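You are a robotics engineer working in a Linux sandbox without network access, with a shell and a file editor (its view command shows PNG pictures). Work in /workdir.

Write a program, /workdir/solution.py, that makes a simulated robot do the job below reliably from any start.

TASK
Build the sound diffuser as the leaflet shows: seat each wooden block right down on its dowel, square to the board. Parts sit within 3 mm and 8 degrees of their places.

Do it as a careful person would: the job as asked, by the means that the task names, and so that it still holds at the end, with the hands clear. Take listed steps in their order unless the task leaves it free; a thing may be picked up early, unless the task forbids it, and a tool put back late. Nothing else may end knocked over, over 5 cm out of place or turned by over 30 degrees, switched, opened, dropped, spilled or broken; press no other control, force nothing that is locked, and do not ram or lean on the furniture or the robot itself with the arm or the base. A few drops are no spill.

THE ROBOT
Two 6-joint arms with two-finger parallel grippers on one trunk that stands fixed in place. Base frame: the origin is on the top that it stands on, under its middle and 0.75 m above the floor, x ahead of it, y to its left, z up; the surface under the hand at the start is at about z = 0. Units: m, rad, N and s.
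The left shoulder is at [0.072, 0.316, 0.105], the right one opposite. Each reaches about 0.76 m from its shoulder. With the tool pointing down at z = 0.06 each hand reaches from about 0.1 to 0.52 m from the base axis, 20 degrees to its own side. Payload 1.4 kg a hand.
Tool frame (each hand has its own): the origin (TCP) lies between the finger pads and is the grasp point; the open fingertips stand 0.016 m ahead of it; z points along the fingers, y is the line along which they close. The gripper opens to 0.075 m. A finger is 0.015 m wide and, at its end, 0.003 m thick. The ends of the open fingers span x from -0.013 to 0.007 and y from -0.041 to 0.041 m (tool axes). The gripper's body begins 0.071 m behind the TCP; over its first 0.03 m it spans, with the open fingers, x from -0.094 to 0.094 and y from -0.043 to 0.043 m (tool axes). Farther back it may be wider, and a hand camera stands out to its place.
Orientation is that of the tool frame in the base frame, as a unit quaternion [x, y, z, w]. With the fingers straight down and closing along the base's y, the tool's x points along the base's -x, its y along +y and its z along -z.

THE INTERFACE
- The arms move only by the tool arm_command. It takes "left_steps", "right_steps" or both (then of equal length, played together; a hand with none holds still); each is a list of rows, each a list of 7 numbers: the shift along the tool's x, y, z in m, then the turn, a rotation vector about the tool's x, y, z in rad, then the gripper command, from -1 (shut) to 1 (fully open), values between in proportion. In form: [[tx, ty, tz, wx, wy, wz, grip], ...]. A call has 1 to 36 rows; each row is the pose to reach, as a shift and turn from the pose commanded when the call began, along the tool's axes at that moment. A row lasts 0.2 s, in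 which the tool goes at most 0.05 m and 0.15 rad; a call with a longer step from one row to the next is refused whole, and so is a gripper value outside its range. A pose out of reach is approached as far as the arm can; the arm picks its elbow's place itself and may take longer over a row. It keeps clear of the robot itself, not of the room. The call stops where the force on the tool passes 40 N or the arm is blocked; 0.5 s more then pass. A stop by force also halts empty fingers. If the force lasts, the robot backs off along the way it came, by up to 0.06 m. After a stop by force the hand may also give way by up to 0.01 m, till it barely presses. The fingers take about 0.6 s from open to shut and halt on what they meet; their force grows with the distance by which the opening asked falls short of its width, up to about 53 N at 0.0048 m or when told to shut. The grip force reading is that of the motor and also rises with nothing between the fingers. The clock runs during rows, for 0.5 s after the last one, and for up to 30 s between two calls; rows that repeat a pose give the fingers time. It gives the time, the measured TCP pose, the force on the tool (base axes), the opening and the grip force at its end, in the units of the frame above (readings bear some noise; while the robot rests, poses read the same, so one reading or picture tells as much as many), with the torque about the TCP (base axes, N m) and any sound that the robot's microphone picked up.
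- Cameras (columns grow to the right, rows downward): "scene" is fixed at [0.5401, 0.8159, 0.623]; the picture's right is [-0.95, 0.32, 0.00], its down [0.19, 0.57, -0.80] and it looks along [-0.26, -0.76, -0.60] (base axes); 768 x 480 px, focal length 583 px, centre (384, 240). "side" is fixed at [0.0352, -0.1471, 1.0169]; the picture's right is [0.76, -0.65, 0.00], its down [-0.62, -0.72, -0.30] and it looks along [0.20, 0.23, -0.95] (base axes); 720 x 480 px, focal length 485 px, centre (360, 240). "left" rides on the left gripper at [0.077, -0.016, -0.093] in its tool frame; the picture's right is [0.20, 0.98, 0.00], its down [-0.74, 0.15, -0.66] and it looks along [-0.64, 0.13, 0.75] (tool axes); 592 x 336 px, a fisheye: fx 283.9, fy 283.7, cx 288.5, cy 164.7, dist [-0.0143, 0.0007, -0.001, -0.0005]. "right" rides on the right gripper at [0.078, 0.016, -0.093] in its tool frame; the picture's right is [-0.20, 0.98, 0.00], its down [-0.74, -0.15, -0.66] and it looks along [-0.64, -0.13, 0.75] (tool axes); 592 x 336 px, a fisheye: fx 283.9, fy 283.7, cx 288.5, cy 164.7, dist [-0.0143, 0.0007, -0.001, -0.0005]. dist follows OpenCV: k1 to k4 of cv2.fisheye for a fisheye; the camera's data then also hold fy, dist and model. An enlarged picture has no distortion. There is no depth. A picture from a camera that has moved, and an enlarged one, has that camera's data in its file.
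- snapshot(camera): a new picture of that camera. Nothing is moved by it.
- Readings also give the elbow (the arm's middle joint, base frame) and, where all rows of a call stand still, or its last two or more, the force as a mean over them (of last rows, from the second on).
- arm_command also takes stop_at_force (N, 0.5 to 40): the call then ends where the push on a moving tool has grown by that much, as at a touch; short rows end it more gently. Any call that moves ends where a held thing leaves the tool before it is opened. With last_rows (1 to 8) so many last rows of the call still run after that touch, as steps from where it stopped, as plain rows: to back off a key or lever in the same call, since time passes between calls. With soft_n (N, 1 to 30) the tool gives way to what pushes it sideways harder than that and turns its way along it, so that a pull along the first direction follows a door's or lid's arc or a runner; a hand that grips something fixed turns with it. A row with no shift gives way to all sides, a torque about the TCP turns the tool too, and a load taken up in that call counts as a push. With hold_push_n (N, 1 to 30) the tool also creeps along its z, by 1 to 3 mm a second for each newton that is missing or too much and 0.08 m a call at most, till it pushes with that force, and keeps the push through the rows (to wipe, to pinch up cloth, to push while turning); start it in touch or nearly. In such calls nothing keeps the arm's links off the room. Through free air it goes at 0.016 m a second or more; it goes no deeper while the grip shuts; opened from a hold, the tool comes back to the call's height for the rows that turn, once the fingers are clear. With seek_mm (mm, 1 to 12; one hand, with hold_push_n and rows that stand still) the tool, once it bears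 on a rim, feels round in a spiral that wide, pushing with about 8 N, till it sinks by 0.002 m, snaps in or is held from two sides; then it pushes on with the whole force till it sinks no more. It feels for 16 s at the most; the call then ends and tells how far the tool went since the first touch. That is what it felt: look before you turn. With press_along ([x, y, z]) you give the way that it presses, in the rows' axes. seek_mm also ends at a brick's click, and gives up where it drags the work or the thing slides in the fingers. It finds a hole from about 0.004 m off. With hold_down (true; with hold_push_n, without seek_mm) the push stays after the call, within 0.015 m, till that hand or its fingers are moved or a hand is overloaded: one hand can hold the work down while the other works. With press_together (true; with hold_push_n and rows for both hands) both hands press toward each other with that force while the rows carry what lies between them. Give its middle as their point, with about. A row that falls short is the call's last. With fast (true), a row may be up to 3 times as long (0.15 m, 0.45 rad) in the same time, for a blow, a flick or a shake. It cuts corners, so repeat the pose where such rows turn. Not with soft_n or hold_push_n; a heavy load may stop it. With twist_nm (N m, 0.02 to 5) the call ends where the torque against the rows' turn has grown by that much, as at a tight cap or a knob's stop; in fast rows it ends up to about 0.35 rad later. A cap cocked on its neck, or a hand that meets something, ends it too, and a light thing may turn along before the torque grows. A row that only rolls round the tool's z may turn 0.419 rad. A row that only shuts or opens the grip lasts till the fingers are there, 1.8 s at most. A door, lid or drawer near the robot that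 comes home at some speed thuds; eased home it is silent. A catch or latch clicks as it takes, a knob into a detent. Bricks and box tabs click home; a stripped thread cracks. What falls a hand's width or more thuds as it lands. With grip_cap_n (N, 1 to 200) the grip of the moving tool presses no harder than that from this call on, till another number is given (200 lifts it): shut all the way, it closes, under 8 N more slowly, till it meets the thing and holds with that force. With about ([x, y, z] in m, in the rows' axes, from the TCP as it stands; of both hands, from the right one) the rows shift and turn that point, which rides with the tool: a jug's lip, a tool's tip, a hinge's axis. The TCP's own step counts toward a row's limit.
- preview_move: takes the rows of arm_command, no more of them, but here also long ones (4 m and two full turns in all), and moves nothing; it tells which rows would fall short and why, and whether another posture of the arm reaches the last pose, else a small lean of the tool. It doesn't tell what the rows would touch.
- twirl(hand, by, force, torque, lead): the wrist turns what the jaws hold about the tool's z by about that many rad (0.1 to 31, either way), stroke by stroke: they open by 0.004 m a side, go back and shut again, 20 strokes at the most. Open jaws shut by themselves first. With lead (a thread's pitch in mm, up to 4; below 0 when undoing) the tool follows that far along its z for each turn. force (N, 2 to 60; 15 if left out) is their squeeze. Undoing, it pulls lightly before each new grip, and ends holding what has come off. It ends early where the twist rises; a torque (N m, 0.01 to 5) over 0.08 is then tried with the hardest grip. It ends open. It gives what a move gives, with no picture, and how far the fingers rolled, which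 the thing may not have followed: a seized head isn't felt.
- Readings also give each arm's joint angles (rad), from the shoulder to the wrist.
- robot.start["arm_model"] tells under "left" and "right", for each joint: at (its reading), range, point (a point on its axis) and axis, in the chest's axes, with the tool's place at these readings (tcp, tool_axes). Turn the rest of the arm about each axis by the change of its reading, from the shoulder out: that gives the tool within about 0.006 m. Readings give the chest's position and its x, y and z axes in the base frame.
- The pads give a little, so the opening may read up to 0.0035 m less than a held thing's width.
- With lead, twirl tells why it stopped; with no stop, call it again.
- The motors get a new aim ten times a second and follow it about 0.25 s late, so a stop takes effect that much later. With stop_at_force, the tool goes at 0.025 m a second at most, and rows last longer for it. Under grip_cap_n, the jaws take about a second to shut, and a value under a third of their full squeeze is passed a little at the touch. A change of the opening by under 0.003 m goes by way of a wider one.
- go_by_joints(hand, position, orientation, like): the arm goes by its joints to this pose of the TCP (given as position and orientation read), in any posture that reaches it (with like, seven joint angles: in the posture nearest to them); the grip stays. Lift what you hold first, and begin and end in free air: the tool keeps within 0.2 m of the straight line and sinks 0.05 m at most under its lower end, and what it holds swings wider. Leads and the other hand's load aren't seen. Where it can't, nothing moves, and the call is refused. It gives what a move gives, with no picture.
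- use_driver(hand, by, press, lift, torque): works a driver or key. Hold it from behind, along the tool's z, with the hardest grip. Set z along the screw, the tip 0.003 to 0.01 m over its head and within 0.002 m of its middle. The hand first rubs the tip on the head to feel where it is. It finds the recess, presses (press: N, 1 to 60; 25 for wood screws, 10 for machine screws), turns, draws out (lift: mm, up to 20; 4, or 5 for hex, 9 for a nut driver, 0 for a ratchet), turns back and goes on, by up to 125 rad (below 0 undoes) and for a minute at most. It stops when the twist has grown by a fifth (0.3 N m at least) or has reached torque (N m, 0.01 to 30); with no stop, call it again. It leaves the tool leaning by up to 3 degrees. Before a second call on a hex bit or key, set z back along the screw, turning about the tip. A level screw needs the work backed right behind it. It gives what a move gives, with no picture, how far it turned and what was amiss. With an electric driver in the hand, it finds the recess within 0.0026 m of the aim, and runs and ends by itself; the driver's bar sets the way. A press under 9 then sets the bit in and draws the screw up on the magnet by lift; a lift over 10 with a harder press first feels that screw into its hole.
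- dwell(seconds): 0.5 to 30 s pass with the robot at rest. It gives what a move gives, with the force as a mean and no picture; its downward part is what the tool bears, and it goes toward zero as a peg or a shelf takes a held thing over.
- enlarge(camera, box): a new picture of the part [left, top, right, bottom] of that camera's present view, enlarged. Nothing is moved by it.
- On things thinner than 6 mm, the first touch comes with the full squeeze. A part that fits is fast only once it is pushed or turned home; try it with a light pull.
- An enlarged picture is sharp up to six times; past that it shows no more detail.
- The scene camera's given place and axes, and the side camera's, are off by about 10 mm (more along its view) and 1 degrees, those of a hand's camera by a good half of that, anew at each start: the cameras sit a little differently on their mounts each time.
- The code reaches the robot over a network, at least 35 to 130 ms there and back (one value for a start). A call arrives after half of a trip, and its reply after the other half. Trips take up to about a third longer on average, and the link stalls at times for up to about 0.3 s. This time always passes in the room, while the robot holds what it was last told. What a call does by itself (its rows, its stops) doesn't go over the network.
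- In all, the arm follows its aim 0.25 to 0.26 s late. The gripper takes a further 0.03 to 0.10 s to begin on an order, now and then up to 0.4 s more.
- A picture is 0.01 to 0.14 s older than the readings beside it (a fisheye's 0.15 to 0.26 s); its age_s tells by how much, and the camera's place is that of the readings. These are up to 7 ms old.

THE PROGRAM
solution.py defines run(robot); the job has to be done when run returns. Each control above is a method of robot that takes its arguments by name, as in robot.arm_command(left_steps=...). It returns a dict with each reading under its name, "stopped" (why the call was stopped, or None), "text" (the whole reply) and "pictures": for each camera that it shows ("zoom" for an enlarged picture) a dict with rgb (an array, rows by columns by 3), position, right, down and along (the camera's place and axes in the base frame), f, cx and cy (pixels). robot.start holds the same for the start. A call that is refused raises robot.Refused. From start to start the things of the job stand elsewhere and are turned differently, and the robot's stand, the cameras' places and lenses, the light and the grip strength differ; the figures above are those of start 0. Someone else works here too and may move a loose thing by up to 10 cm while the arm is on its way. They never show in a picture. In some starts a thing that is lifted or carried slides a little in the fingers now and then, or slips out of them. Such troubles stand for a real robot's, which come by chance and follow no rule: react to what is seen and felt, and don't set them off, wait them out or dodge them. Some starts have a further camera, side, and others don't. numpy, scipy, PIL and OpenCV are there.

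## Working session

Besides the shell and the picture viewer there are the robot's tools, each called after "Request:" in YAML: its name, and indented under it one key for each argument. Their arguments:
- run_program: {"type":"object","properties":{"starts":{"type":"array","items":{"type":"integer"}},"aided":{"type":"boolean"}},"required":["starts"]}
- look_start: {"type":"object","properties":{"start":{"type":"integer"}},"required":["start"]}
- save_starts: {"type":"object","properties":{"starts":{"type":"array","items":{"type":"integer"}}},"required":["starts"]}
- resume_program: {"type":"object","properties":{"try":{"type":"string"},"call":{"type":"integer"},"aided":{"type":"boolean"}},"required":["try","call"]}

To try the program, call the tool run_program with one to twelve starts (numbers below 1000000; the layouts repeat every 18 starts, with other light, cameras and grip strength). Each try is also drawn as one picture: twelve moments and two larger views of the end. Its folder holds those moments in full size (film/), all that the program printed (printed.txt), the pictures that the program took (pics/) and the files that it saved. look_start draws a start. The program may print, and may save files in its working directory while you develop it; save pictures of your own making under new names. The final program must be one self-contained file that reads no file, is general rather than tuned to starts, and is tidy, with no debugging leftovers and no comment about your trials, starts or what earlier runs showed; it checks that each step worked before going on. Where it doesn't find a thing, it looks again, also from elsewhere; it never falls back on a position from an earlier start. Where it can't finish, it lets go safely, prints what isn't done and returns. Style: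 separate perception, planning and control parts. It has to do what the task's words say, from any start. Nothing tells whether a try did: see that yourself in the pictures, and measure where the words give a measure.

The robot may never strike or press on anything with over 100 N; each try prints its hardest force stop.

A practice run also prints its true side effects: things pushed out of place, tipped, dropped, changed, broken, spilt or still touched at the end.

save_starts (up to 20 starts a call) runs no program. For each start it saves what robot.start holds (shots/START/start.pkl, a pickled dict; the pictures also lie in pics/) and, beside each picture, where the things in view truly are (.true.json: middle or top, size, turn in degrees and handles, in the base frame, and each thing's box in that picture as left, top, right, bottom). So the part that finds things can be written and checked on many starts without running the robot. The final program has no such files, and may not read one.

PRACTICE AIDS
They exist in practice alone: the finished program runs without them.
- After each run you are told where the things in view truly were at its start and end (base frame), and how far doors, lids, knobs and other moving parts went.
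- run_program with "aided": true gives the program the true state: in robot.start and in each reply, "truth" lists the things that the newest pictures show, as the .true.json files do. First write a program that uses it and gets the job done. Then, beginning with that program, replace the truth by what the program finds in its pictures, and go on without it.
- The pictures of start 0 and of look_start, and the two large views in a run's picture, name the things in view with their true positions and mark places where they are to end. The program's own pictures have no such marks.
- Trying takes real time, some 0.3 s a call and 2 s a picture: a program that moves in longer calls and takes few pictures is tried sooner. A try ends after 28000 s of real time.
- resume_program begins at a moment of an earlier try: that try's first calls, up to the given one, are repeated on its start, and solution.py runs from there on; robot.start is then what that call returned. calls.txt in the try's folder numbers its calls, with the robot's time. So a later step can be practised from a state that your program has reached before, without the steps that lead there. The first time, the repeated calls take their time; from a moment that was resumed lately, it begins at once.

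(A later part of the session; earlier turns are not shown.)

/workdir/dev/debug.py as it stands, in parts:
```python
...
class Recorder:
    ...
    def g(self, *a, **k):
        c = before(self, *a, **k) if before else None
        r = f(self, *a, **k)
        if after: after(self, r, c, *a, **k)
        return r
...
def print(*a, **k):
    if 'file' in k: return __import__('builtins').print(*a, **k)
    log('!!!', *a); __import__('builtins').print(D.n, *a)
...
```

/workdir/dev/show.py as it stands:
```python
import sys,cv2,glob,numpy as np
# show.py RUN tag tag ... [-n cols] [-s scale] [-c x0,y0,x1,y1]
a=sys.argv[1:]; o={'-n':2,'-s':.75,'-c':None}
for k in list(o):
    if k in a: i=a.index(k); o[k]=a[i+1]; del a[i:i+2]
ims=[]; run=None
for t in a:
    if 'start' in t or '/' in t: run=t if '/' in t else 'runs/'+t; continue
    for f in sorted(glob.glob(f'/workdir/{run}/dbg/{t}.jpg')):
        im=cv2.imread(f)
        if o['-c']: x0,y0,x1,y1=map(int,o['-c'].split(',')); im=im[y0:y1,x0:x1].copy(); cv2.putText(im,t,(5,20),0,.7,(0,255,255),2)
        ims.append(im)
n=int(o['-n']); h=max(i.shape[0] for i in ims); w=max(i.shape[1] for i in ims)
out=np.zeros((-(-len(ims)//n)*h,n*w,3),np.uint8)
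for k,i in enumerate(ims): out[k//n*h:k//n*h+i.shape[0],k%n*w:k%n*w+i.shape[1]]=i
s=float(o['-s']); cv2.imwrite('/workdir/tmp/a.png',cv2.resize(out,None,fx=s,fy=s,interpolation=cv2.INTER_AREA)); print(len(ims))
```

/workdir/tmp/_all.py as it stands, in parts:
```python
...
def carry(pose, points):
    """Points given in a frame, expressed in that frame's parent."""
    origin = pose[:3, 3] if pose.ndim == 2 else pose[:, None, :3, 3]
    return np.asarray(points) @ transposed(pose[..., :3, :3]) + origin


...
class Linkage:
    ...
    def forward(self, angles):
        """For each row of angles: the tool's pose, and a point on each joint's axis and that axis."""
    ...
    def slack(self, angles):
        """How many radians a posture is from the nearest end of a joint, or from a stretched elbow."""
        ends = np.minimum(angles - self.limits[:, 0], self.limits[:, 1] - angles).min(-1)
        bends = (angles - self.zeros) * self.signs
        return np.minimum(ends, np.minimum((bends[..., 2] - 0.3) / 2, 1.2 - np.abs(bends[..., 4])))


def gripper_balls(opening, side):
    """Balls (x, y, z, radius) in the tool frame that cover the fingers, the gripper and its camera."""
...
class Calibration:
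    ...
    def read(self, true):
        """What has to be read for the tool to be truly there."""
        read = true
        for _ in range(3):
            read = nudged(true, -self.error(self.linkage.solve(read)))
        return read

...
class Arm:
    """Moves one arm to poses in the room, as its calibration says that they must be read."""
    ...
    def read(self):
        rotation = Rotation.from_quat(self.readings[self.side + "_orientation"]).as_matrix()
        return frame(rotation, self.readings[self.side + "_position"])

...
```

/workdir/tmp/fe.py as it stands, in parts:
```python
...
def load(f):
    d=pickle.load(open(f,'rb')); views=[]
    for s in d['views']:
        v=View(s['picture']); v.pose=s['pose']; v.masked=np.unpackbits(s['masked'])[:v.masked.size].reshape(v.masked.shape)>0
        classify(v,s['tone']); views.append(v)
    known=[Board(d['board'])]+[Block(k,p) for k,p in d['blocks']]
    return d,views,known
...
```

```bash
cd /workdir; cat > tmp/q.py <<'E'
exec(open('/workdir/dev/lib.py').read())
start,rec=pickle.load(open('runs/023_start52/rec.pkl','rb'))
arm=Arm(None,'right',dict(start))
for i in list(range(303,310))+[315,316,323,324,358,378]:
    n,k,r=rec[i]
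    if n!='arm_command': continue
    arm.readings.update(r)
    P=arm.read; g=gripper_balls(.04,-1); z=carry(P,g[:,:3])[:,2]-g[:,3]
    _,j,_=arm.linkage.forward(arm.angles)
    print(i+1,P[:3,3],'x',P[:3,0],'z',P[:3,2],'low',g[z.argmin()],'%.3f'%z.min(),'ang',arm.angles,'slack %.2f'%arm.linkage.slack(arm.angles),'F',r['right_force'], [t['centre'] for t in r['truth'] if t.get('tilt',0)>80])
print(rec[307][2]['text'][:900])
E
python3 tmp/q.py; ls runs/023_start52/film | head -20; python3 dev/show.py 023_start52 306 311 -n 2 -s .7
```

```text
304 [ 0.24  -0.422  0.136] x [-0.523  0.852 -0.014] z [ 0.252  0.138 -0.958] low [ 0.004 -0.022  0.014  0.002] 0.114 ang [-0.848 -0.128  1.929  1.276  1.287  0.179] slack 0.26 F [2.3, -1.4, 2.3] [[0.241, -0.412, 0.107]]
305 [ 0.185 -0.377  0.061] x [0.283 0.55  0.785] z [ 0.452  0.646 -0.615] low [-0.078 -0.04  -0.087  0.017] 0.033 ang [-1.393  0.241  2.353  1.282  0.977  0.471] slack 0.25 F [1.3, -2.3, -1.1] [[0.197, -0.349, 0.043]]
307 [ 0.185 -0.377  0.045] x [0.295 0.535 0.792] z [ 0.46   0.647 -0.609] low [-0.078 -0.04  -0.087  0.017] 0.017 ang [-1.403  0.297  2.377  1.212  0.975  0.477] slack 0.32 F [0.0, -1.8, 0.8] [[0.197, -0.348, 0.028]]
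308 [ 0.185 -0.377  0.046] x [0.296 0.53  0.794] z [ 0.46   0.649 -0.605] low [-0.078 -0.04  -0.087  0.017] 0.018 ang [-1.403  0.297  2.375  1.219  0.974  0.478] slack 0.32 F [0.1, -1.6, 0.1] [[0.197, -0.349, 0.029]]
309 [ 0.185 -0.377  0.045] x [0.296 0.53  0.795] z [ 0.452  0.655 -0.606] low [-0.078 -0.04  -0.087  0.017] 0.017 ang [-1.396  0.304  2.372  1.219  0.978  0.481] slack 0.32 F [-1.1, -0.2, -0.6] [[0.197, -0.349, 0.028]]
310 [ 0.184 -0.377  0.069] x [0.292 0.546 0.785] z [ 0.453  0.644 -0.617] low [-0.078 -0.04  -0.087  0.017] 0.042 ang [-1.397  0.214  2.346  1.317  0.98   0.478] slack 0.22 F [0.9, -0.6, -1.4] [[0.196, -0.349, 0.051]]
316 [ 0.198 -0.295  0.046] x [0.002 0.596 0.803] z [ 0.063  0.801 -0.595] low [-0.078 -0.04  -0.087  0.017] 0.017 ang [-0.881  0.28   2.419  1.213  0.979  0.477] slack 0.32 F [-0.8, 0.1, 1.5] [[0.196, -0.267, 0.029]]
317 [ 0.198 -0.296  0.046] x [-0.003  0.598  0.801] z [ 0.068  0.8   -0.597] low [-0.078 -0.04  -0.087  0.017] 0.016 ang [-0.885  0.281  2.418  1.21   0.978  0.471] slack 0.33 F [1.7, -1.9, -0.8] [[0.197, -0.268, 0.029]]
324 [ 0.171 -0.208  0.048] x [-0.296  0.505  0.811] z [-0.347  0.734 -0.584] low [-0.078 -0.04  -0.087  0.017] 0.017 ang [-0.282  0.24   2.474  1.172  0.917  0.533] slack 0.36 F [1.9, -1.4, -1.2] [[0.158, -0.188, 0.03]]
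325 [ 0.17  -0.208  0.047] x [-0.298  0.505  0.81 ] z [-0.342  0.736 -0.585] low [-0.078 -0.04  -0.087  0.017] 0.016 ang [-0.284  0.239  2.479  1.164  0.915  0.531] slack 0.37 F [1.9, -1.9, -1.3] [[0.157, -0.187, 0.029]]
359 [ 0.189 -0.368  0.038] x [ 0.018 -0.634  0.773] z [-0.059 -0.772 -0.632] low [-0.078 -0.04  -0.087  0.017] 0.014 ang [ 0.569  0.122  2.594  1.061  2.239 -0.766] slack 0.46 F [0.6, 3.0, -0.8] [[0.198, -0.39, 0.029]]
379 [ 0.18  -0.431  0.039] x [-0.295 -0.549  0.782] z [-0.432 -0.653 -0.622] low [-0.078 -0.04  -0.087  0.017] 0.013 ang [ 0.008  0.248  2.431  1.076  2.279 -0.803] slack 0.46 F [1.3, 2.4, -1.0] [[0.176, -0.451, 0.03]]
time: 633.9
left_position: [0.1835, 0.4561, 0.2517]
left_orientation: [-0.418, 0.859, 0.131, 0.266]
left_force: [0.3, 0.0, 0.3]
left_torque: [-0.04, 0.02, -0.03]
left_grip_width: 0.0491
left_grip_force: 0.1
left_joint angles: [-0.897, -0.518, 0.0, 1.74, 1.318, 1.578, 0.005]
left_elbow: [-0.0092, 0.2129, 0.3341]
right_position: [0.1847, -0.3771, 0.0463]
right_orientation: [0.782, 0.437, 0.401, -0.191]
right_force: [0.1, -1.6, 0.1]
right_torque: [0.11, -0.01, -0.07]
right_grip_width: 0.0393
right_grip_force: 54.6
right_joint angles: [-1.405, 0.298, 0.0, 2.374, 1.22, 0.974, 0.478]
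right_elbow: [0.0759, -0.3959, 0.357]
right joints allow a turn about the tool's z of: [0.349, -0.873]
chest position: [-0.0002, 0.0, 0.105]
chest axes: [[1.0, 0.0, 0.0], [0.0, 1.0, 0.0], [0.0, 0.0, 1.0]]
stopped in row 4 (right hand): the force on the tool changed by as much as was asked; the commanded pose now l
00_0s.png
01_46s.png
02_92s.png
03_168s.png
04_258s.png
05_358s.png
06_512s.png
07_706s.png
08_966s.png
09_1137s.png
10_1329s.png
11_1537s.png
2
```

View /workdir/runs/023_start52/film.png

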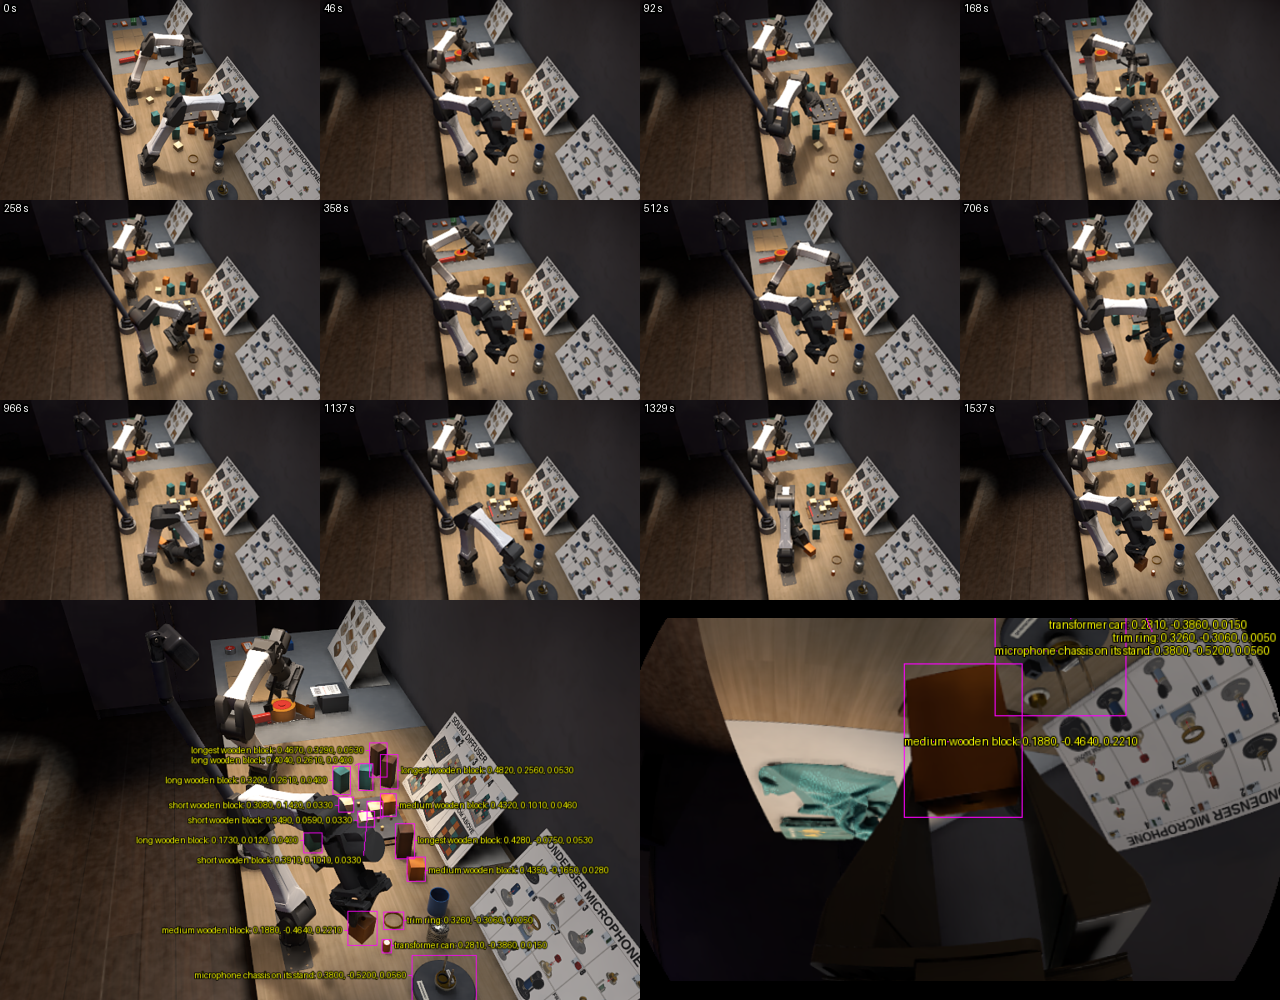

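```bash
cd /workdir && wc -l parts/*.py && cat parts/00_head.py parts/10_geometry.py parts/15_arm_model.py
```

```text
    36 parts/00_head.py
   125 parts/10_geometry.py
   151 parts/15_arm_model.py
   348 parts/20_edges.py
   424 parts/30_finding.py
   192 parts/35_room.py
   140 parts/37_eyes.py
   178 parts/40_planning.py
   194 parts/45_choosing.py
   162 parts/50_control.py
   326 parts/60_job.py
  2276 total
"""Builds the sound diffuser of the leaflet: thirteen wooden blocks, each seated on its dowel.

The parts of this file, in order: what is known beforehand, geometry, the arms as models, perception,
planning, control and the job itself. Lengths are in metres and poses are 4 x 4 matrices. The "room"
frame is the base frame as the cameras see it, tied to the board.
"""
import itertools

import cv2
import numpy as np
from scipy import ndimage
from scipy.linalg import block_diag
from scipy.sparse.csgraph import dijkstra
from scipy.spatial.transform import Rotation

# ======================================================================================
# The kit and the robot
# ======================================================================================

WIDTH = 0.040
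LENGTHS = {"short": 0.030, "medium": 0.055, "long": 0.080, "longest": 0.105}  # the leaflet's order
PLAN = (("long", "medium", "longest", None),  # the leaflet's view from above, red strip at the bottom
        (None, "short", "long", "longest"),
        ("medium", "longest", "short", "long"),
        ("short", "long", None, "medium"))
PITCH = 0.0416
BOARD_SIDE, BOARD_TOP = 0.196, 0.018
DOWEL_RADIUS, DOWEL_TOP, DOWEL_CHAMFER = 0.0048, 0.0337, 0.0012
STRIP = (-0.0953, -0.0868, -0.0503, 0.0503)  # x from, to, y from, to on the board
BEVEL = 0.0006
CELLS = {(i, j): np.array([(1.5 - i) * PITCH, (1.5 - j) * PITCH])
         for i in range(4) for j in range(4) if PLAN[i][j]}

SIDES = {"left": 1.0, "right": -1.0}
FULL_OPENING = 0.075
TIP = 0.016  # how far the fingertips stand ahead of the TCP


# ======================================================================================
# Geometry. Most of these take one pose or an array of poses.
# ======================================================================================

UP = np.array([0.0, 0.0, 1.0])


def turn(vector):
    return Rotation.from_rotvec(np.array(vector, float)).as_matrix()


def turn_of(matrix):
    return Rotation.from_matrix(np.array(matrix[..., :3, :3])).as_rotvec()


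def transposed(matrix):
    return np.swapaxes(matrix, -1, -2)


def frame(rotation=np.eye(3), position=(0, 0, 0)):
    pose = np.zeros(np.broadcast_shapes(np.shape(rotation)[:-2], np.shape(position)[:-1]) + (4, 4))
    pose[..., :3, :3], pose[..., :3, 3], pose[..., 3, 3] = rotation, position, 1
    return pose


def frame_of(axes, position):
    """A pose from three axes that are given to a few digits only."""
    u, _, v = np.linalg.svd(np.column_stack(axes))
    return frame(u @ v, position)


def upright(position, yaw=0.0):
    return frame(turn(UP * yaw), position)


def inverse(pose):
    back = transposed(pose[..., :3, :3])
    return frame(back, -(back @ pose[..., :3, 3:])[..., 0])


def carry(pose, points):
    """Points given in a frame, expressed in that frame's parent."""
    origin = pose[:3, 3] if pose.ndim == 2 else pose[:, None, :3, 3]
    return np.asarray(points) @ transposed(pose[..., :3, :3]) + origin


def nudged(pose, twist):
    """The pose shifted, and turned about its own origin, along the parent's axes."""
    return frame(turn(twist[..., 3:]) @ pose[..., :3, :3], pose[..., :3, 3] + twist[..., :3])


def shifted(pose, shift):
    return frame(pose[..., :3, :3], pose[..., :3, 3] + shift)


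def twist_between(start, end):
    rotation = end[..., :3, :3] @ transposed(start[..., :3, :3])
    return np.concatenate([end[..., :3, 3] - start[..., :3, 3], turn_of(rotation)], -1)


def between(start, end, shares):
    """Poses along the straight way from one pose to another."""
    return nudged(start, np.outer(shares, twist_between(start, end)))


def lever(offset):
    """What a twist about one point of a body comes to about a point this far from it."""
    matrix = np.eye(6)
    matrix[:3, 3:] = np.cross(np.eye(3), offset).T
    return matrix


def doubt(shift, angle):
    """The covariance of a pose from spreads in metres and degrees, each one number or one an axis."""
    return np.diag(np.r_[np.ones(3) * shift, np.radians(np.ones(3) * angle)] ** 2)


def unit(vectors):
    return vectors / np.maximum(np.linalg.norm(vectors, axis=-1, keepdims=True), 1e-12)


def norm(vector):
    return float(np.linalg.norm(vector))


def yaw_of(pose):
    return float(np.arctan2(pose[1, 0], pose[0, 0]))


def lean_of(pose):
    return float(np.arccos(np.clip(pose[2, 2], -1, 1)))


def off_square(angle):
    """An angle's distance from the nearest quarter turn."""
    return (angle + np.pi / 4) % (np.pi / 2) - np.pi / 4


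def box_distance(pose, half, points):
    """How far points lie outside a box; negative inside."""
    beyond = np.abs((points - pose[:3, 3]) @ pose[:3, :3]) - half
    return np.linalg.norm(np.maximum(beyond, 0), axis=-1) + np.minimum(beyond.max(-1), 0)


def box_skin(half):
    """Points on a box's edges and faces."""
    counts = [int(np.ceil(size / 0.0101)) + 1 for size in half]
    points = np.array(list(itertools.product(*[np.linspace(-1, 1, count) for count in counts])))
    return points[np.abs(points).max(1) > 0.999] * half


def box_corners(half):
    return np.array(list(itertools.product((-1, 1), repeat=3))) * half


def behind_box(pose, half, eye, points):
    """Which points the box hides from the eye."""
    start = (eye - pose[:3, 3]) @ pose[:3, :3]
    rays = (points - eye) @ pose[:3, :3]
    rays = np.where(np.abs(rays) < 1e-9, 1e-9, rays)
    near, far = (-half - start) / rays, (half - start) / rays
    enter, leave = np.minimum(near, far).max(-1), np.maximum(near, far).min(-1)
    return (enter < leave) & (enter < 1) & (leave > 0)


# ======================================================================================
# The arms as models: joints, shape, and how the true tool differs from the one that is read
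# ======================================================================================


class Linkage:
    """The six joints of one arm: a turret, three joints in an upright plane, a swivel and a roll."""

    MOVING = [0, 1, 3, 4, 5, 6]

    def __init__(self, model, chest):
        self.rest = np.array(model["at"])[self.MOVING]
        self.limits = np.array(model["range"])[self.MOVING]
        self.points = carry(chest, np.array(model["point"])[self.MOVING])
        self.axes = unit(np.array(model["axis"])[self.MOVING] @ chest[:3, :3].T)
        self.tool = chest @ frame_of(model["tool_axes"], model["tcp"])
        wrist = self.points[5] + self.axes[5] * ((self.points[4] - self.points[5]) @ self.axes[5])
        self.wrist = carry(inverse(self.tool), wrist)
        self.base = self.points[0, :2]
        self.shoulder = np.array([norm(self.points[1, :2] - self.base), self.points[1, 2]])
        self.links = np.linalg.norm(np.diff([*self.points[1:4], wrist], axis=0), axis=1)
        at_rest = self.bends(self.tool)
        self.signs = np.sign(self.bends(self.forward(self.rest + 0.01)[0][0]) - at_rest)
        self.zeros = self.rest - self.signs * at_rest

    def forward(self, angles):
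        """For each row of angles: the tool's pose, and a point on each joint's axis and that axis."""
        moved = frame(position=np.zeros((len(np.atleast_2d(angles)), 3)))
        points, axes = [], []
        for point, axis, change in zip(self.points, self.axes, np.atleast_2d(angles - self.rest).T):
            points.append(moved[:, :3, :3] @ point + moved[:, :3, 3])
            axes.append(moved[:, :3, :3] @ axis)
            rotation = turn(np.outer(change, axis))
            moved = moved @ frame(rotation, point - rotation @ point)
        return moved @ self.tool, np.stack(points, 1), np.stack(axes, 1)

    def bends(self, tools):
        """The joints' geometric angles; the elbow's is zero where the tool is out of reach."""
        upper, fore, hand = self.links
        x, y, z = (tools[..., :3, k] for k in range(3))
        wrist = tools[..., :3, 3] + tools[..., :3, :3] @ self.wrist
        away = wrist[..., :2] - self.base
        turret = np.arctan2(away[..., 1], away[..., 0])
        cos, sin = np.cos(turret), np.sin(turret)
        pitch = np.arctan2(z[..., 0] * cos + z[..., 1] * sin, z[..., 2]) % (2 * np.pi)
        swivel = np.arcsin(np.clip(z[..., 1] * cos - z[..., 0] * sin, -1, 1))
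        out = np.linalg.norm(away, axis=-1) - hand * np.sin(pitch) - self.shoulder[0]
        up = wrist[..., 2] - hand * np.cos(pitch) - self.shoulder[1]
        elbow = np.arccos(np.clip((out ** 2 + up ** 2 - upper ** 2 - fore ** 2) / (2 * upper * fore), -1, 1))
        shoulder = np.arctan2(out, up) - np.arctan2(fore * np.sin(elbow), upper + fore * np.cos(elbow))
        pivot = np.stack([np.cos(pitch) * cos, np.cos(pitch) * sin, -np.sin(pitch)], -1)
        roll = np.arctan2((pivot * y).sum(-1), (pivot * x).sum(-1))
        return np.stack([turret, shoulder, elbow, pitch - shoulder - elbow, swivel, roll], -1)

    def solve(self, tools):
        return self.bends(tools) * self.signs + self.zeros

    def slack(self, angles):
        """How many radians a posture is from the nearest end of a joint, or from a stretched elbow."""
        ends = np.minimum(angles - self.limits[:, 0], self.limits[:, 1] - angles).min(-1)
        bends = (angles - self.zeros) * self.signs
        return np.minimum(ends, np.minimum((bends[..., 2] - 0.3) / 2, 1.2 - np.abs(bends[..., 4])))


def gripper_balls(opening, side):
    """Balls (x, y, z, radius) in the tool frame that cover the fingers, the gripper and its camera."""
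    balls = []
    for z in (0.014, 0.008, 0.0, -0.01, -0.022, -0.036, -0.052, -0.068):
        radius = np.interp(z, (-0.07, -0.04, -0.012, TIP), (0.031, 0.019, 0.0074, 0.004)) / 2
        ends = -0.004 - 0.84 * (TIP - z) + radius, 0.0065 - radius
        for x in np.linspace(*ends, 2 + int((ends[1] - ends[0]) / (0.008 + 1.5 * radius))):
            balls += [(x, sign * (opening / 2 + radius), z, radius) for sign in (-1, 1)]
        if radius > 0.005:  # the finger's outer ridge
            balls += [(0.002, sign * (opening / 2 + 2 * radius - 0.004), z, 0.004) for sign in (-1, 1)]
    balls += [(x, y, -0.087, 0.017) for x in (-0.078, -0.05, -0.023, 0.004) for y in (-0.04, -0.014, 0.014, 0.04)]
    balls += [(x, -0.01 * side, -0.12, 0.014) for x in (0.01, 0.035, 0.06)]
    balls += [(0.089, -0.017 * side, -0.112, 0.027), (-0.044, 0, -0.13, 0.042), (-0.044, 0, -0.18, 0.06)]
    return np.array(balls)


def balls_along(starts, ends, count, radius):
    points = starts[:, None] + np.linspace(0, 1, count)[:, None] * (ends - starts)[:, None]
    return np.concatenate([points, np.full(points.shape[:2] + (1,), radius)], -1)


class Calibration:
    """Learns from located pictures where the tool truly is when the joints read given angles.

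    The difference is put down to offsets and sag of the joints, to the place of the arm's base and of
    the camera, and to a small remainder that holds only near the last picture.
    """

    SPREADS = np.r_[np.radians([1.2, 1.2, 1.2, 3, 3, 3]), np.radians([2, 2, 3, 3]),
                    [0.01] * 3, np.radians([1] * 3), [0.0015] * 3, np.radians([0.7] * 3),
                    [0.0008] * 3, np.radians([0.2] * 3)]
    PICTURE_NOISE = doubt(0.0003, 0.08)

    def __init__(self, linkage):
        self.linkage = linkage
        self.causes = np.zeros(len(self.SPREADS))
        self.covariance = np.diag(self.SPREADS ** 2)
        self.last_angles = linkage.rest

    def effects(self, angles):
        """For each row of angles: the tool's twist for a unit of each cause."""
        tools, points, axes = self.linkage.forward(angles)
        tcp = tools[:, None, :3, 3]
        base_axes, tool_axes = np.broadcast_to(np.eye(3), (len(tools), 3, 3)), transposed(tools[:, :3, :3])

        def slide(along):
            return np.concatenate([along, 0 * along], -1)

        def swing(about, at):
            return np.concatenate([np.cross(about, tcp - at), about], -1)

        joints = swing(axes, points)
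        sag = joints[:, 1:5] * joints[:, 1:5, 2:3]
        return transposed(np.concatenate([joints, sag, slide(base_axes), swing(base_axes, points[:, :1]),
                                          slide(tool_axes), swing(tool_axes, tcp),
                                          slide(base_axes), swing(base_axes, tcp)], 1))

    def error(self, angles):
        return (self.effects(angles) @ self.causes).reshape(np.shape(angles))

    def true(self, read):
        return nudged(read, self.error(self.linkage.solve(read)))

    def read(self, true):
        """What has to be read for the tool to be truly there."""
        read = true
        for _ in range(3):
            read = nudged(true, -self.error(self.linkage.solve(read)))
        return read

    def arrive(self, angles):
        """Let the remainder fade with the way from the last picture, and give the tool's covariance."""
        kept = np.exp(-norm(angles - self.last_angles) / 0.8 - 0.05)
        fade = np.r_[np.ones(len(self.causes) - 6), [kept] * 6]
        self.causes *= fade
        self.covariance = self.covariance * np.outer(fade, fade) + np.diag((1 - fade ** 2) * self.SPREADS ** 2)
        self.last_angles = angles
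        effects = self.effects(angles)[0]
        return effects @ self.covariance @ effects.T + self.PICTURE_NOISE

    def learn(self, before, after, twist):
        """Take in that a picture moved the tool by this twist and narrowed its covariance."""
        gain = self.covariance @ self.effects(self.last_angles)[0].T @ np.linalg.inv(before)
        self.causes += gain @ twist
        self.covariance -= gain @ (before - after) @ gain.T
```

```bash
cd /workdir && cat parts/60_job.py
```

```text
# ======================================================================================
# The job
# ======================================================================================


class Job:
    """Surveys the table, then takes stock and makes one move, round after round, till the blocks are seated."""

    MOST_ROUNDS = 90
    TABLE = table_grid(0.04, (0.06, 0.58, -0.42, 0.56)).reshape(-1, 3) + UP * 0.03

    def __init__(self, robot):
        readings = dict(robot.start)
        self.arms = [Arm(robot, side, readings) for side in SIDES]
        self.arms[0].other, self.arms[1].other = self.arms[::-1]
        self.room = Room()
        self.eyes = Eyes(robot, self.room, self.arms)
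        self.chooser = Chooser(self.room, self.arms)
        self.sweeps, self.redone = 0, []

    # ---- Getting about

    def space(self, arm):
        return Space(self.room, arm, max(arm.opening, arm.asked_opening), arm.held, arm.grip, (), arm.other.balls())

    def go(self, arm, posture):
        for route in itertools.islice(self.space(arm).routes(arm.angles, posture), 4):
            if arm.can_follow(route):
                return arm.follow(route)
        raise Setback(f"there is no free way for the {arm.side} arm")

    def go_to(self, arm, tool):
        self.go(arm, arm.linkage.solve(arm.calibration.read(tool)))

    def park(self, arm):
        heading = 0.9 * SIDES[arm.side]
        place = arm.linkage.base + 0.2 * np.array([np.cos(heading), np.sin(heading)])
        rest = arm.linkage.solve(pointing([*place, 0.25], heading, 0.6))
        if norm(arm.angles - rest) > 0.1:
            self.go(arm, rest)

    def tour(self, arm, postures):
        """Visit postures in turn, pausing at each; one that cannot be got to is left out."""
        self.park(arm.other)
        arm.asked_opening = OPEN
        for posture in postures:
            try:
                self.go(arm, posture)
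            except Setback as setback:
                print(setback)
            else:
                yield posture

    # ---- Looking round

    def survey(self):
        """Find where the hands' cameras sit, the board and the blocks, from further places if need be."""
        for arm in self.arms:
            arm.asked_opening = OPEN
            outward = unit(np.r_[arm.read[:2, 3] - arm.linkage.base, 0])
            arm.slide(nudged(arm.pose, np.r_[UP * 0.07, np.cross(outward, UP) * 0.45]), pace=0.02)
            self.park(arm)
        parts = self.TABLE, self.TABLE[self.TABLE[:, 1] > -0.08], self.TABLE[self.TABLE[:, 1] < 0.22]
        fixed_views = [(name, self.eyes.fixed_view(name, part)) for name in self.eyes.fixed for part in parts]
        taken = {arm: [] for arm in self.arms}
        for done in (0, 5, 10):
            for arm in self.arms:
                points = self.TABLE[self.TABLE[:, 1] * SIDES[arm.side] > -0.25]
                postures = viewpoints(self.room, arm, points, done + 5)[done:]
                for _ in self.tour(arm, sorted(postures, key=lambda angles: angles[5])):
                    taken[arm].append((arm.read, self.eyes.hand_view(arm).picture))
                self.park(arm)
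            mounts = [find_mount([picture for _, picture in taken[arm]], arm.mount, arm.opening) for arm in self.arms]
            if all(mount is not None for mount in mounts):
                for arm, mount in zip(self.arms, mounts):
                    arm.mount = mount
                hand_views = [(arm, read, arm.view_of(picture)) for arm in self.arms for read, picture in taken[arm]]
                if self.eyes.take_in([entry for entry in fixed_views if entry[1] is not None], hand_views):
                    return
        raise Setback("the pictures do not show the board and the fingers")

    def search(self, points, found, count, attempt):
        """Look at some points, with the fixed cameras and with each hand from so many places, which differ
        from one attempt to the next, till `found` says so."""
        self.eyes.glance(points)
        views = []
        for arm in sorted(self.arms, key=lambda arm: norm(arm.linkage.base - points[:, :2].mean(0))):
            if found():
                return
            views.append(self.eyes.look(arm))
            for _ in self.tour(arm, viewpoints(self.room, arm, points, attempt * count)[-count:]):
                views.append(self.eyes.look(arm))
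                if found():
                    return
            self.park(arm)
            self.room.seek([view for view in views if view is not None] + self.eyes.glance(points), points)

    def find_lost(self):
        """Search round where each lost block was. One that is not near there counts as missing."""
        for block in self.room.lost():
            for reach in 0.12, 0.2:
                if block.lost and block.searches < 4:
                    round_it = table_grid(reach / 3, (-reach, 1.1 * reach) * 2).reshape(-1, 3)
                    block.searches += 1
                    self.search(round_it + [*block.pose[:2, 3], 0.02], lambda: not block.lost, 3, block.searches)
            if block.lost and block.cell is None:
                self.room.blocks.remove(block)
            block.lost = False

    def sweep(self):
        """Search the whole table for the missing blocks."""
        self.sweeps += 1
        self.search(self.TABLE, lambda: not self.room.missing(), 4, self.sweeps)

    def inspect(self):
        """Measure the seated blocks anew, from above."""
        tops = np.array([block.top for block in self.room.seated().values()])
        for block in self.room.seated().values():
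            block.doubt = doubt([0.0005, 0.0005, 0.001], [0.3, 0.3, 3])
        arm = min(self.arms, key=lambda arm: norm(arm.linkage.base - tops[:, :2].mean(0)))
        for _ in self.tour(arm, viewpoints(self.room, arm, tops, 2)):
            self.eyes.look(arm)

    # ---- Taking and setting down

    def take(self, move):
        """Grip and lift a block. False if it is no longer as it was."""
        arm, block = move.arm, move.block
        planned = block.pose
        self.park(arm.other)
        arm.asked_opening = OPEN
        self.go_to(arm, backed(planned @ move.grip, HOVER))
        for distance in (0.55 * HOVER, 0.0, None):
            block.loosen(0.003, 4)
            self.eyes.look(arm)
            if block.lost:
                raise Setback(f"the {block.kind} block is not where it was")
            twist = twist_between(planned, block.pose)
            if norm(twist[:3]) > 0.012 or norm(twist[3:]) > 0.15:
                return False
            stopped = distance is not None and arm.slide(backed(block.pose @ move.grip, distance), stop_at_force=15)
            if stopped:
                raise Setback(f"the {arm.side} hand did not get to the {block.kind} block: {stopped}")
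        arm.settle(block.pose @ move.grip, 0.0012)
        arm.set_opening(0.0)
        if not arm.grips:
            raise Setback(f"the {arm.side} hand did not get the {block.kind} block")
        self.room.hand_out(block)
        arm.held, arm.grip = block, inverse(block.pose) @ arm.pose
        arm.first_grip = arm.grip = shifted(arm.grip, -arm.grip[:3, 1] * (arm.grip[:3, 1] @ arm.grip[:3, 3]))
        self.eyes.look(arm)
        arm.first_grip = arm.grip
        self.lift(arm)
        return True

    def lift(self, arm):
        """Raise the held block straight up, to where it has room on all sides if that can be had."""
        tools = shifted(arm.pose, np.outer(np.arange(LIFT, 0.14, 0.01), UP))
        space = self.space(arm)
        angles = space.postures(tools)
        gaps = np.where(arm.linkage.slack(angles) > 0.02, space.clearances(angles)[0], -1)
        arm.slide(tools[np.minimum(gaps, 0.008).argmax()], pace=0.008)

    def line_up(self, arm, pose):
        """Bring the held block's foot to where it is in this pose, until a picture shows it there."""
        foot = -UP * arm.held.length / 2
        for _ in range(3):
            arm.settle(pose @ arm.grip, 0.0007, carry(inverse(arm.grip), foot))
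            self.eyes.look(arm)
            if arm.miss(pose @ arm.grip, carry(inverse(arm.grip), foot)) < 0.0009:
                return

    def lower(self, arm, pose, pace):
        """Lower the held block to a pose, or till it meets something. Gives how far above it that leaves it."""
        arm.slide(pose @ arm.grip, pace, stop_at_force=15)
        return (arm.pose @ inverse(arm.grip))[2, 3] - pose[2, 3]

    def seat(self, move):
        arm, goal = move.arm, move.goal
        shifts = way_in(self.room, move.block, move.cell)
        if shifts is None:
            raise Setback(f"something is in the way of the {move.block.kind} block")
        gate, beside, over = shifts
        self.go_to(arm, shifted(goal, gate) @ arm.grip)
        self.eyes.look(arm)
        arm.settle(shifted(goal, gate) @ arm.grip, 0.003)
        if self.lower(arm, shifted(goal, beside), 0.005) > 0.006:
            raise Setback(f"the {move.block.kind} block met something on its way in")
        for trial in (0, 0), (0, 0), (1, 0), (-1, 0), (0, 1), (0, -1):
            aside = 0.0015 * np.array([*trial, 0])
            self.line_up(arm, shifted(goal, over + aside))
            if over[2] > DOWEL_CLEAR + 0.001:
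                if self.lower(arm, shifted(goal, UP * DOWEL_CLEAR + aside), 0.004) > over[2] - DOWEL_CLEAR - 0.008:
                    continue
                over = UP * DOWEL_CLEAR
                self.line_up(arm, shifted(goal, over + aside))
            left = self.lower(arm, shifted(goal, aside - UP * 0.004), 0.002) - 0.004
            if 0.0015 < left < 0.011:
                left = self.lower(arm, shifted(goal, -UP * 0.005), 0.002) - 0.005
            if left < 0.0015:
                return self.let_go(arm, move.cell)
        raise Setback(f"the {move.block.kind} block does not go onto its dowel")

    def put_down(self, move):
        arm, goal = move.arm, move.goal
        self.go_to(arm, shifted(goal, UP * LIFT) @ arm.grip)
        self.eyes.look(arm)
        for start, end, pace in (LIFT, 0.005, 0.005), (0.005, -0.002, 0.002):
            arm.settle(shifted(goal, UP * start) @ arm.grip, 0.002)
            if all(self.lower(arm, shifted(goal, UP * end), pace) > 0.006 for _ in range(2)):
                raise Setback(f"the {move.block.kind} block did not get down to the table")
        self.let_go(arm)

    def let_go(self, arm, cell=None):
        """Open the fingers, back away and look at how the block was left."""
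        arm.relax()
        block = arm.held
        block.pose, block.cell = arm.pose @ inverse(arm.grip), cell
        if cell is None:
            block.pose = block.at_rest
            block.loosen(0.005, 6)
        else:
            square = yaw_of(block.pose) - yaw_of(self.room.board.pose)
            block.pose = self.room.board.seat(cell, block.length) @ upright(np.zeros(3), square)
            block.doubt = doubt([0.0005, 0.0005, 0.001], [0.3, 0.3, 2])
        arm.held = None
        self.room.take_back(block)
        arm.set_opening(AJAR)
        arm.slide(backed(arm.pose, 0.7 * HOVER))
        self.eyes.look(arm)

    def carry_out(self, move):
        aim = move.block.pose @ move.grip
        try:
            if self.take(move):
                aim = move.goal @ move.grip
                (self.put_down if move.cell is None else self.seat)(move)
        except Setback:
            if move.arm.held is None or move.arm.grips:
                move.arm.mishaps.append(aim)
            raise

    def free_hand(self, arm):
        """Get a hand empty and clear of things."""
        block = arm.held
        if block is not None and arm.grips:
            self.lift(arm)
            self.eyes.look(arm)
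            move = self.chooser.setting_down(arm)
            if move is None:
                raise Setback(f"there is no room to put the {block.kind} block down")
            arm.mishaps.append(move.goal @ move.grip)
            self.put_down(move)
            arm.mishaps.pop()
            return
        if block is not None:
            block.pose = upright([*(arm.pose @ inverse(arm.grip))[:2, 3], block.length / 2])
            block.lost, block.proven, arm.held = True, False, None
            self.room.take_back(block)
        if arm.asked_opening < AJAR:
            arm.set_opening(AJAR)
        if self.space(arm).clearances(arm.angles[None])[0][0] < 0.012:
            arm.slide(backed(arm.pose, 0.7 * HOVER))

    # ---- The whole

    def take_stock(self):
        """Empty the hands, find what is lost, and count a crooked block as loose if it can be done again."""
        for arm in self.arms:
            self.free_hand(arm)
        self.find_lost()
        if self.room.missing() and not self.sweeps:
            self.sweep()
        for block in self.room.crooked():
            if self.redone.count(block.cell) < 2 and self.chooser.can_take(block):
                self.redone.append(block.cell)
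                block.cell = None

    def build(self):
        inspected = False
        for _ in range(self.MOST_ROUNDS):
            try:
                self.take_stock()
                kind = next((kind for kind in LENGTHS if self.room.open_cells(kind)), None)
                move = kind and self.chooser.next_move(kind)
                if move:
                    inspected = False
                    self.carry_out(move)
                elif kind is None and not inspected:
                    inspected = True
                    self.inspect()
                elif kind and self.room.in_doubt(kind) and self.sweeps < 5:
                    self.room.forget_unproven(kind)
                    self.sweep()
                elif kind and any(arm.patience < min(len(arm.mishaps), 5) for arm in self.arms):
                    for arm in self.arms:
                        arm.patience += 1
                else:
                    return
            except Setback as setback:
                print(setback)

    def finish(self):
        """Leave the hands empty and clear, and tell what is not done."""
        for step, arm in itertools.product((self.free_hand, self.free_hand, self.park), self.arms):
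            try:
                step(arm)
            except Setback as setback:
                print(setback)
        faults = [f"no {kind} block in row {i + 1}, column {j + 1}"
                  for kind in LENGTHS for i, j in self.room.open_cells(kind)]
        faults += [f"the {block.kind} block in row {block.cell[0] + 1}, column {block.cell[1] + 1} sits crooked"
                   for block in self.room.crooked()]
        print("Not done: " + "; ".join(faults) + "." if faults else "All thirteen blocks are seated.")


def run(robot):
    job = Job(robot)
    try:
        job.survey()
        job.build()
    except Setback as setback:
        print(setback)
    job.finish()
```

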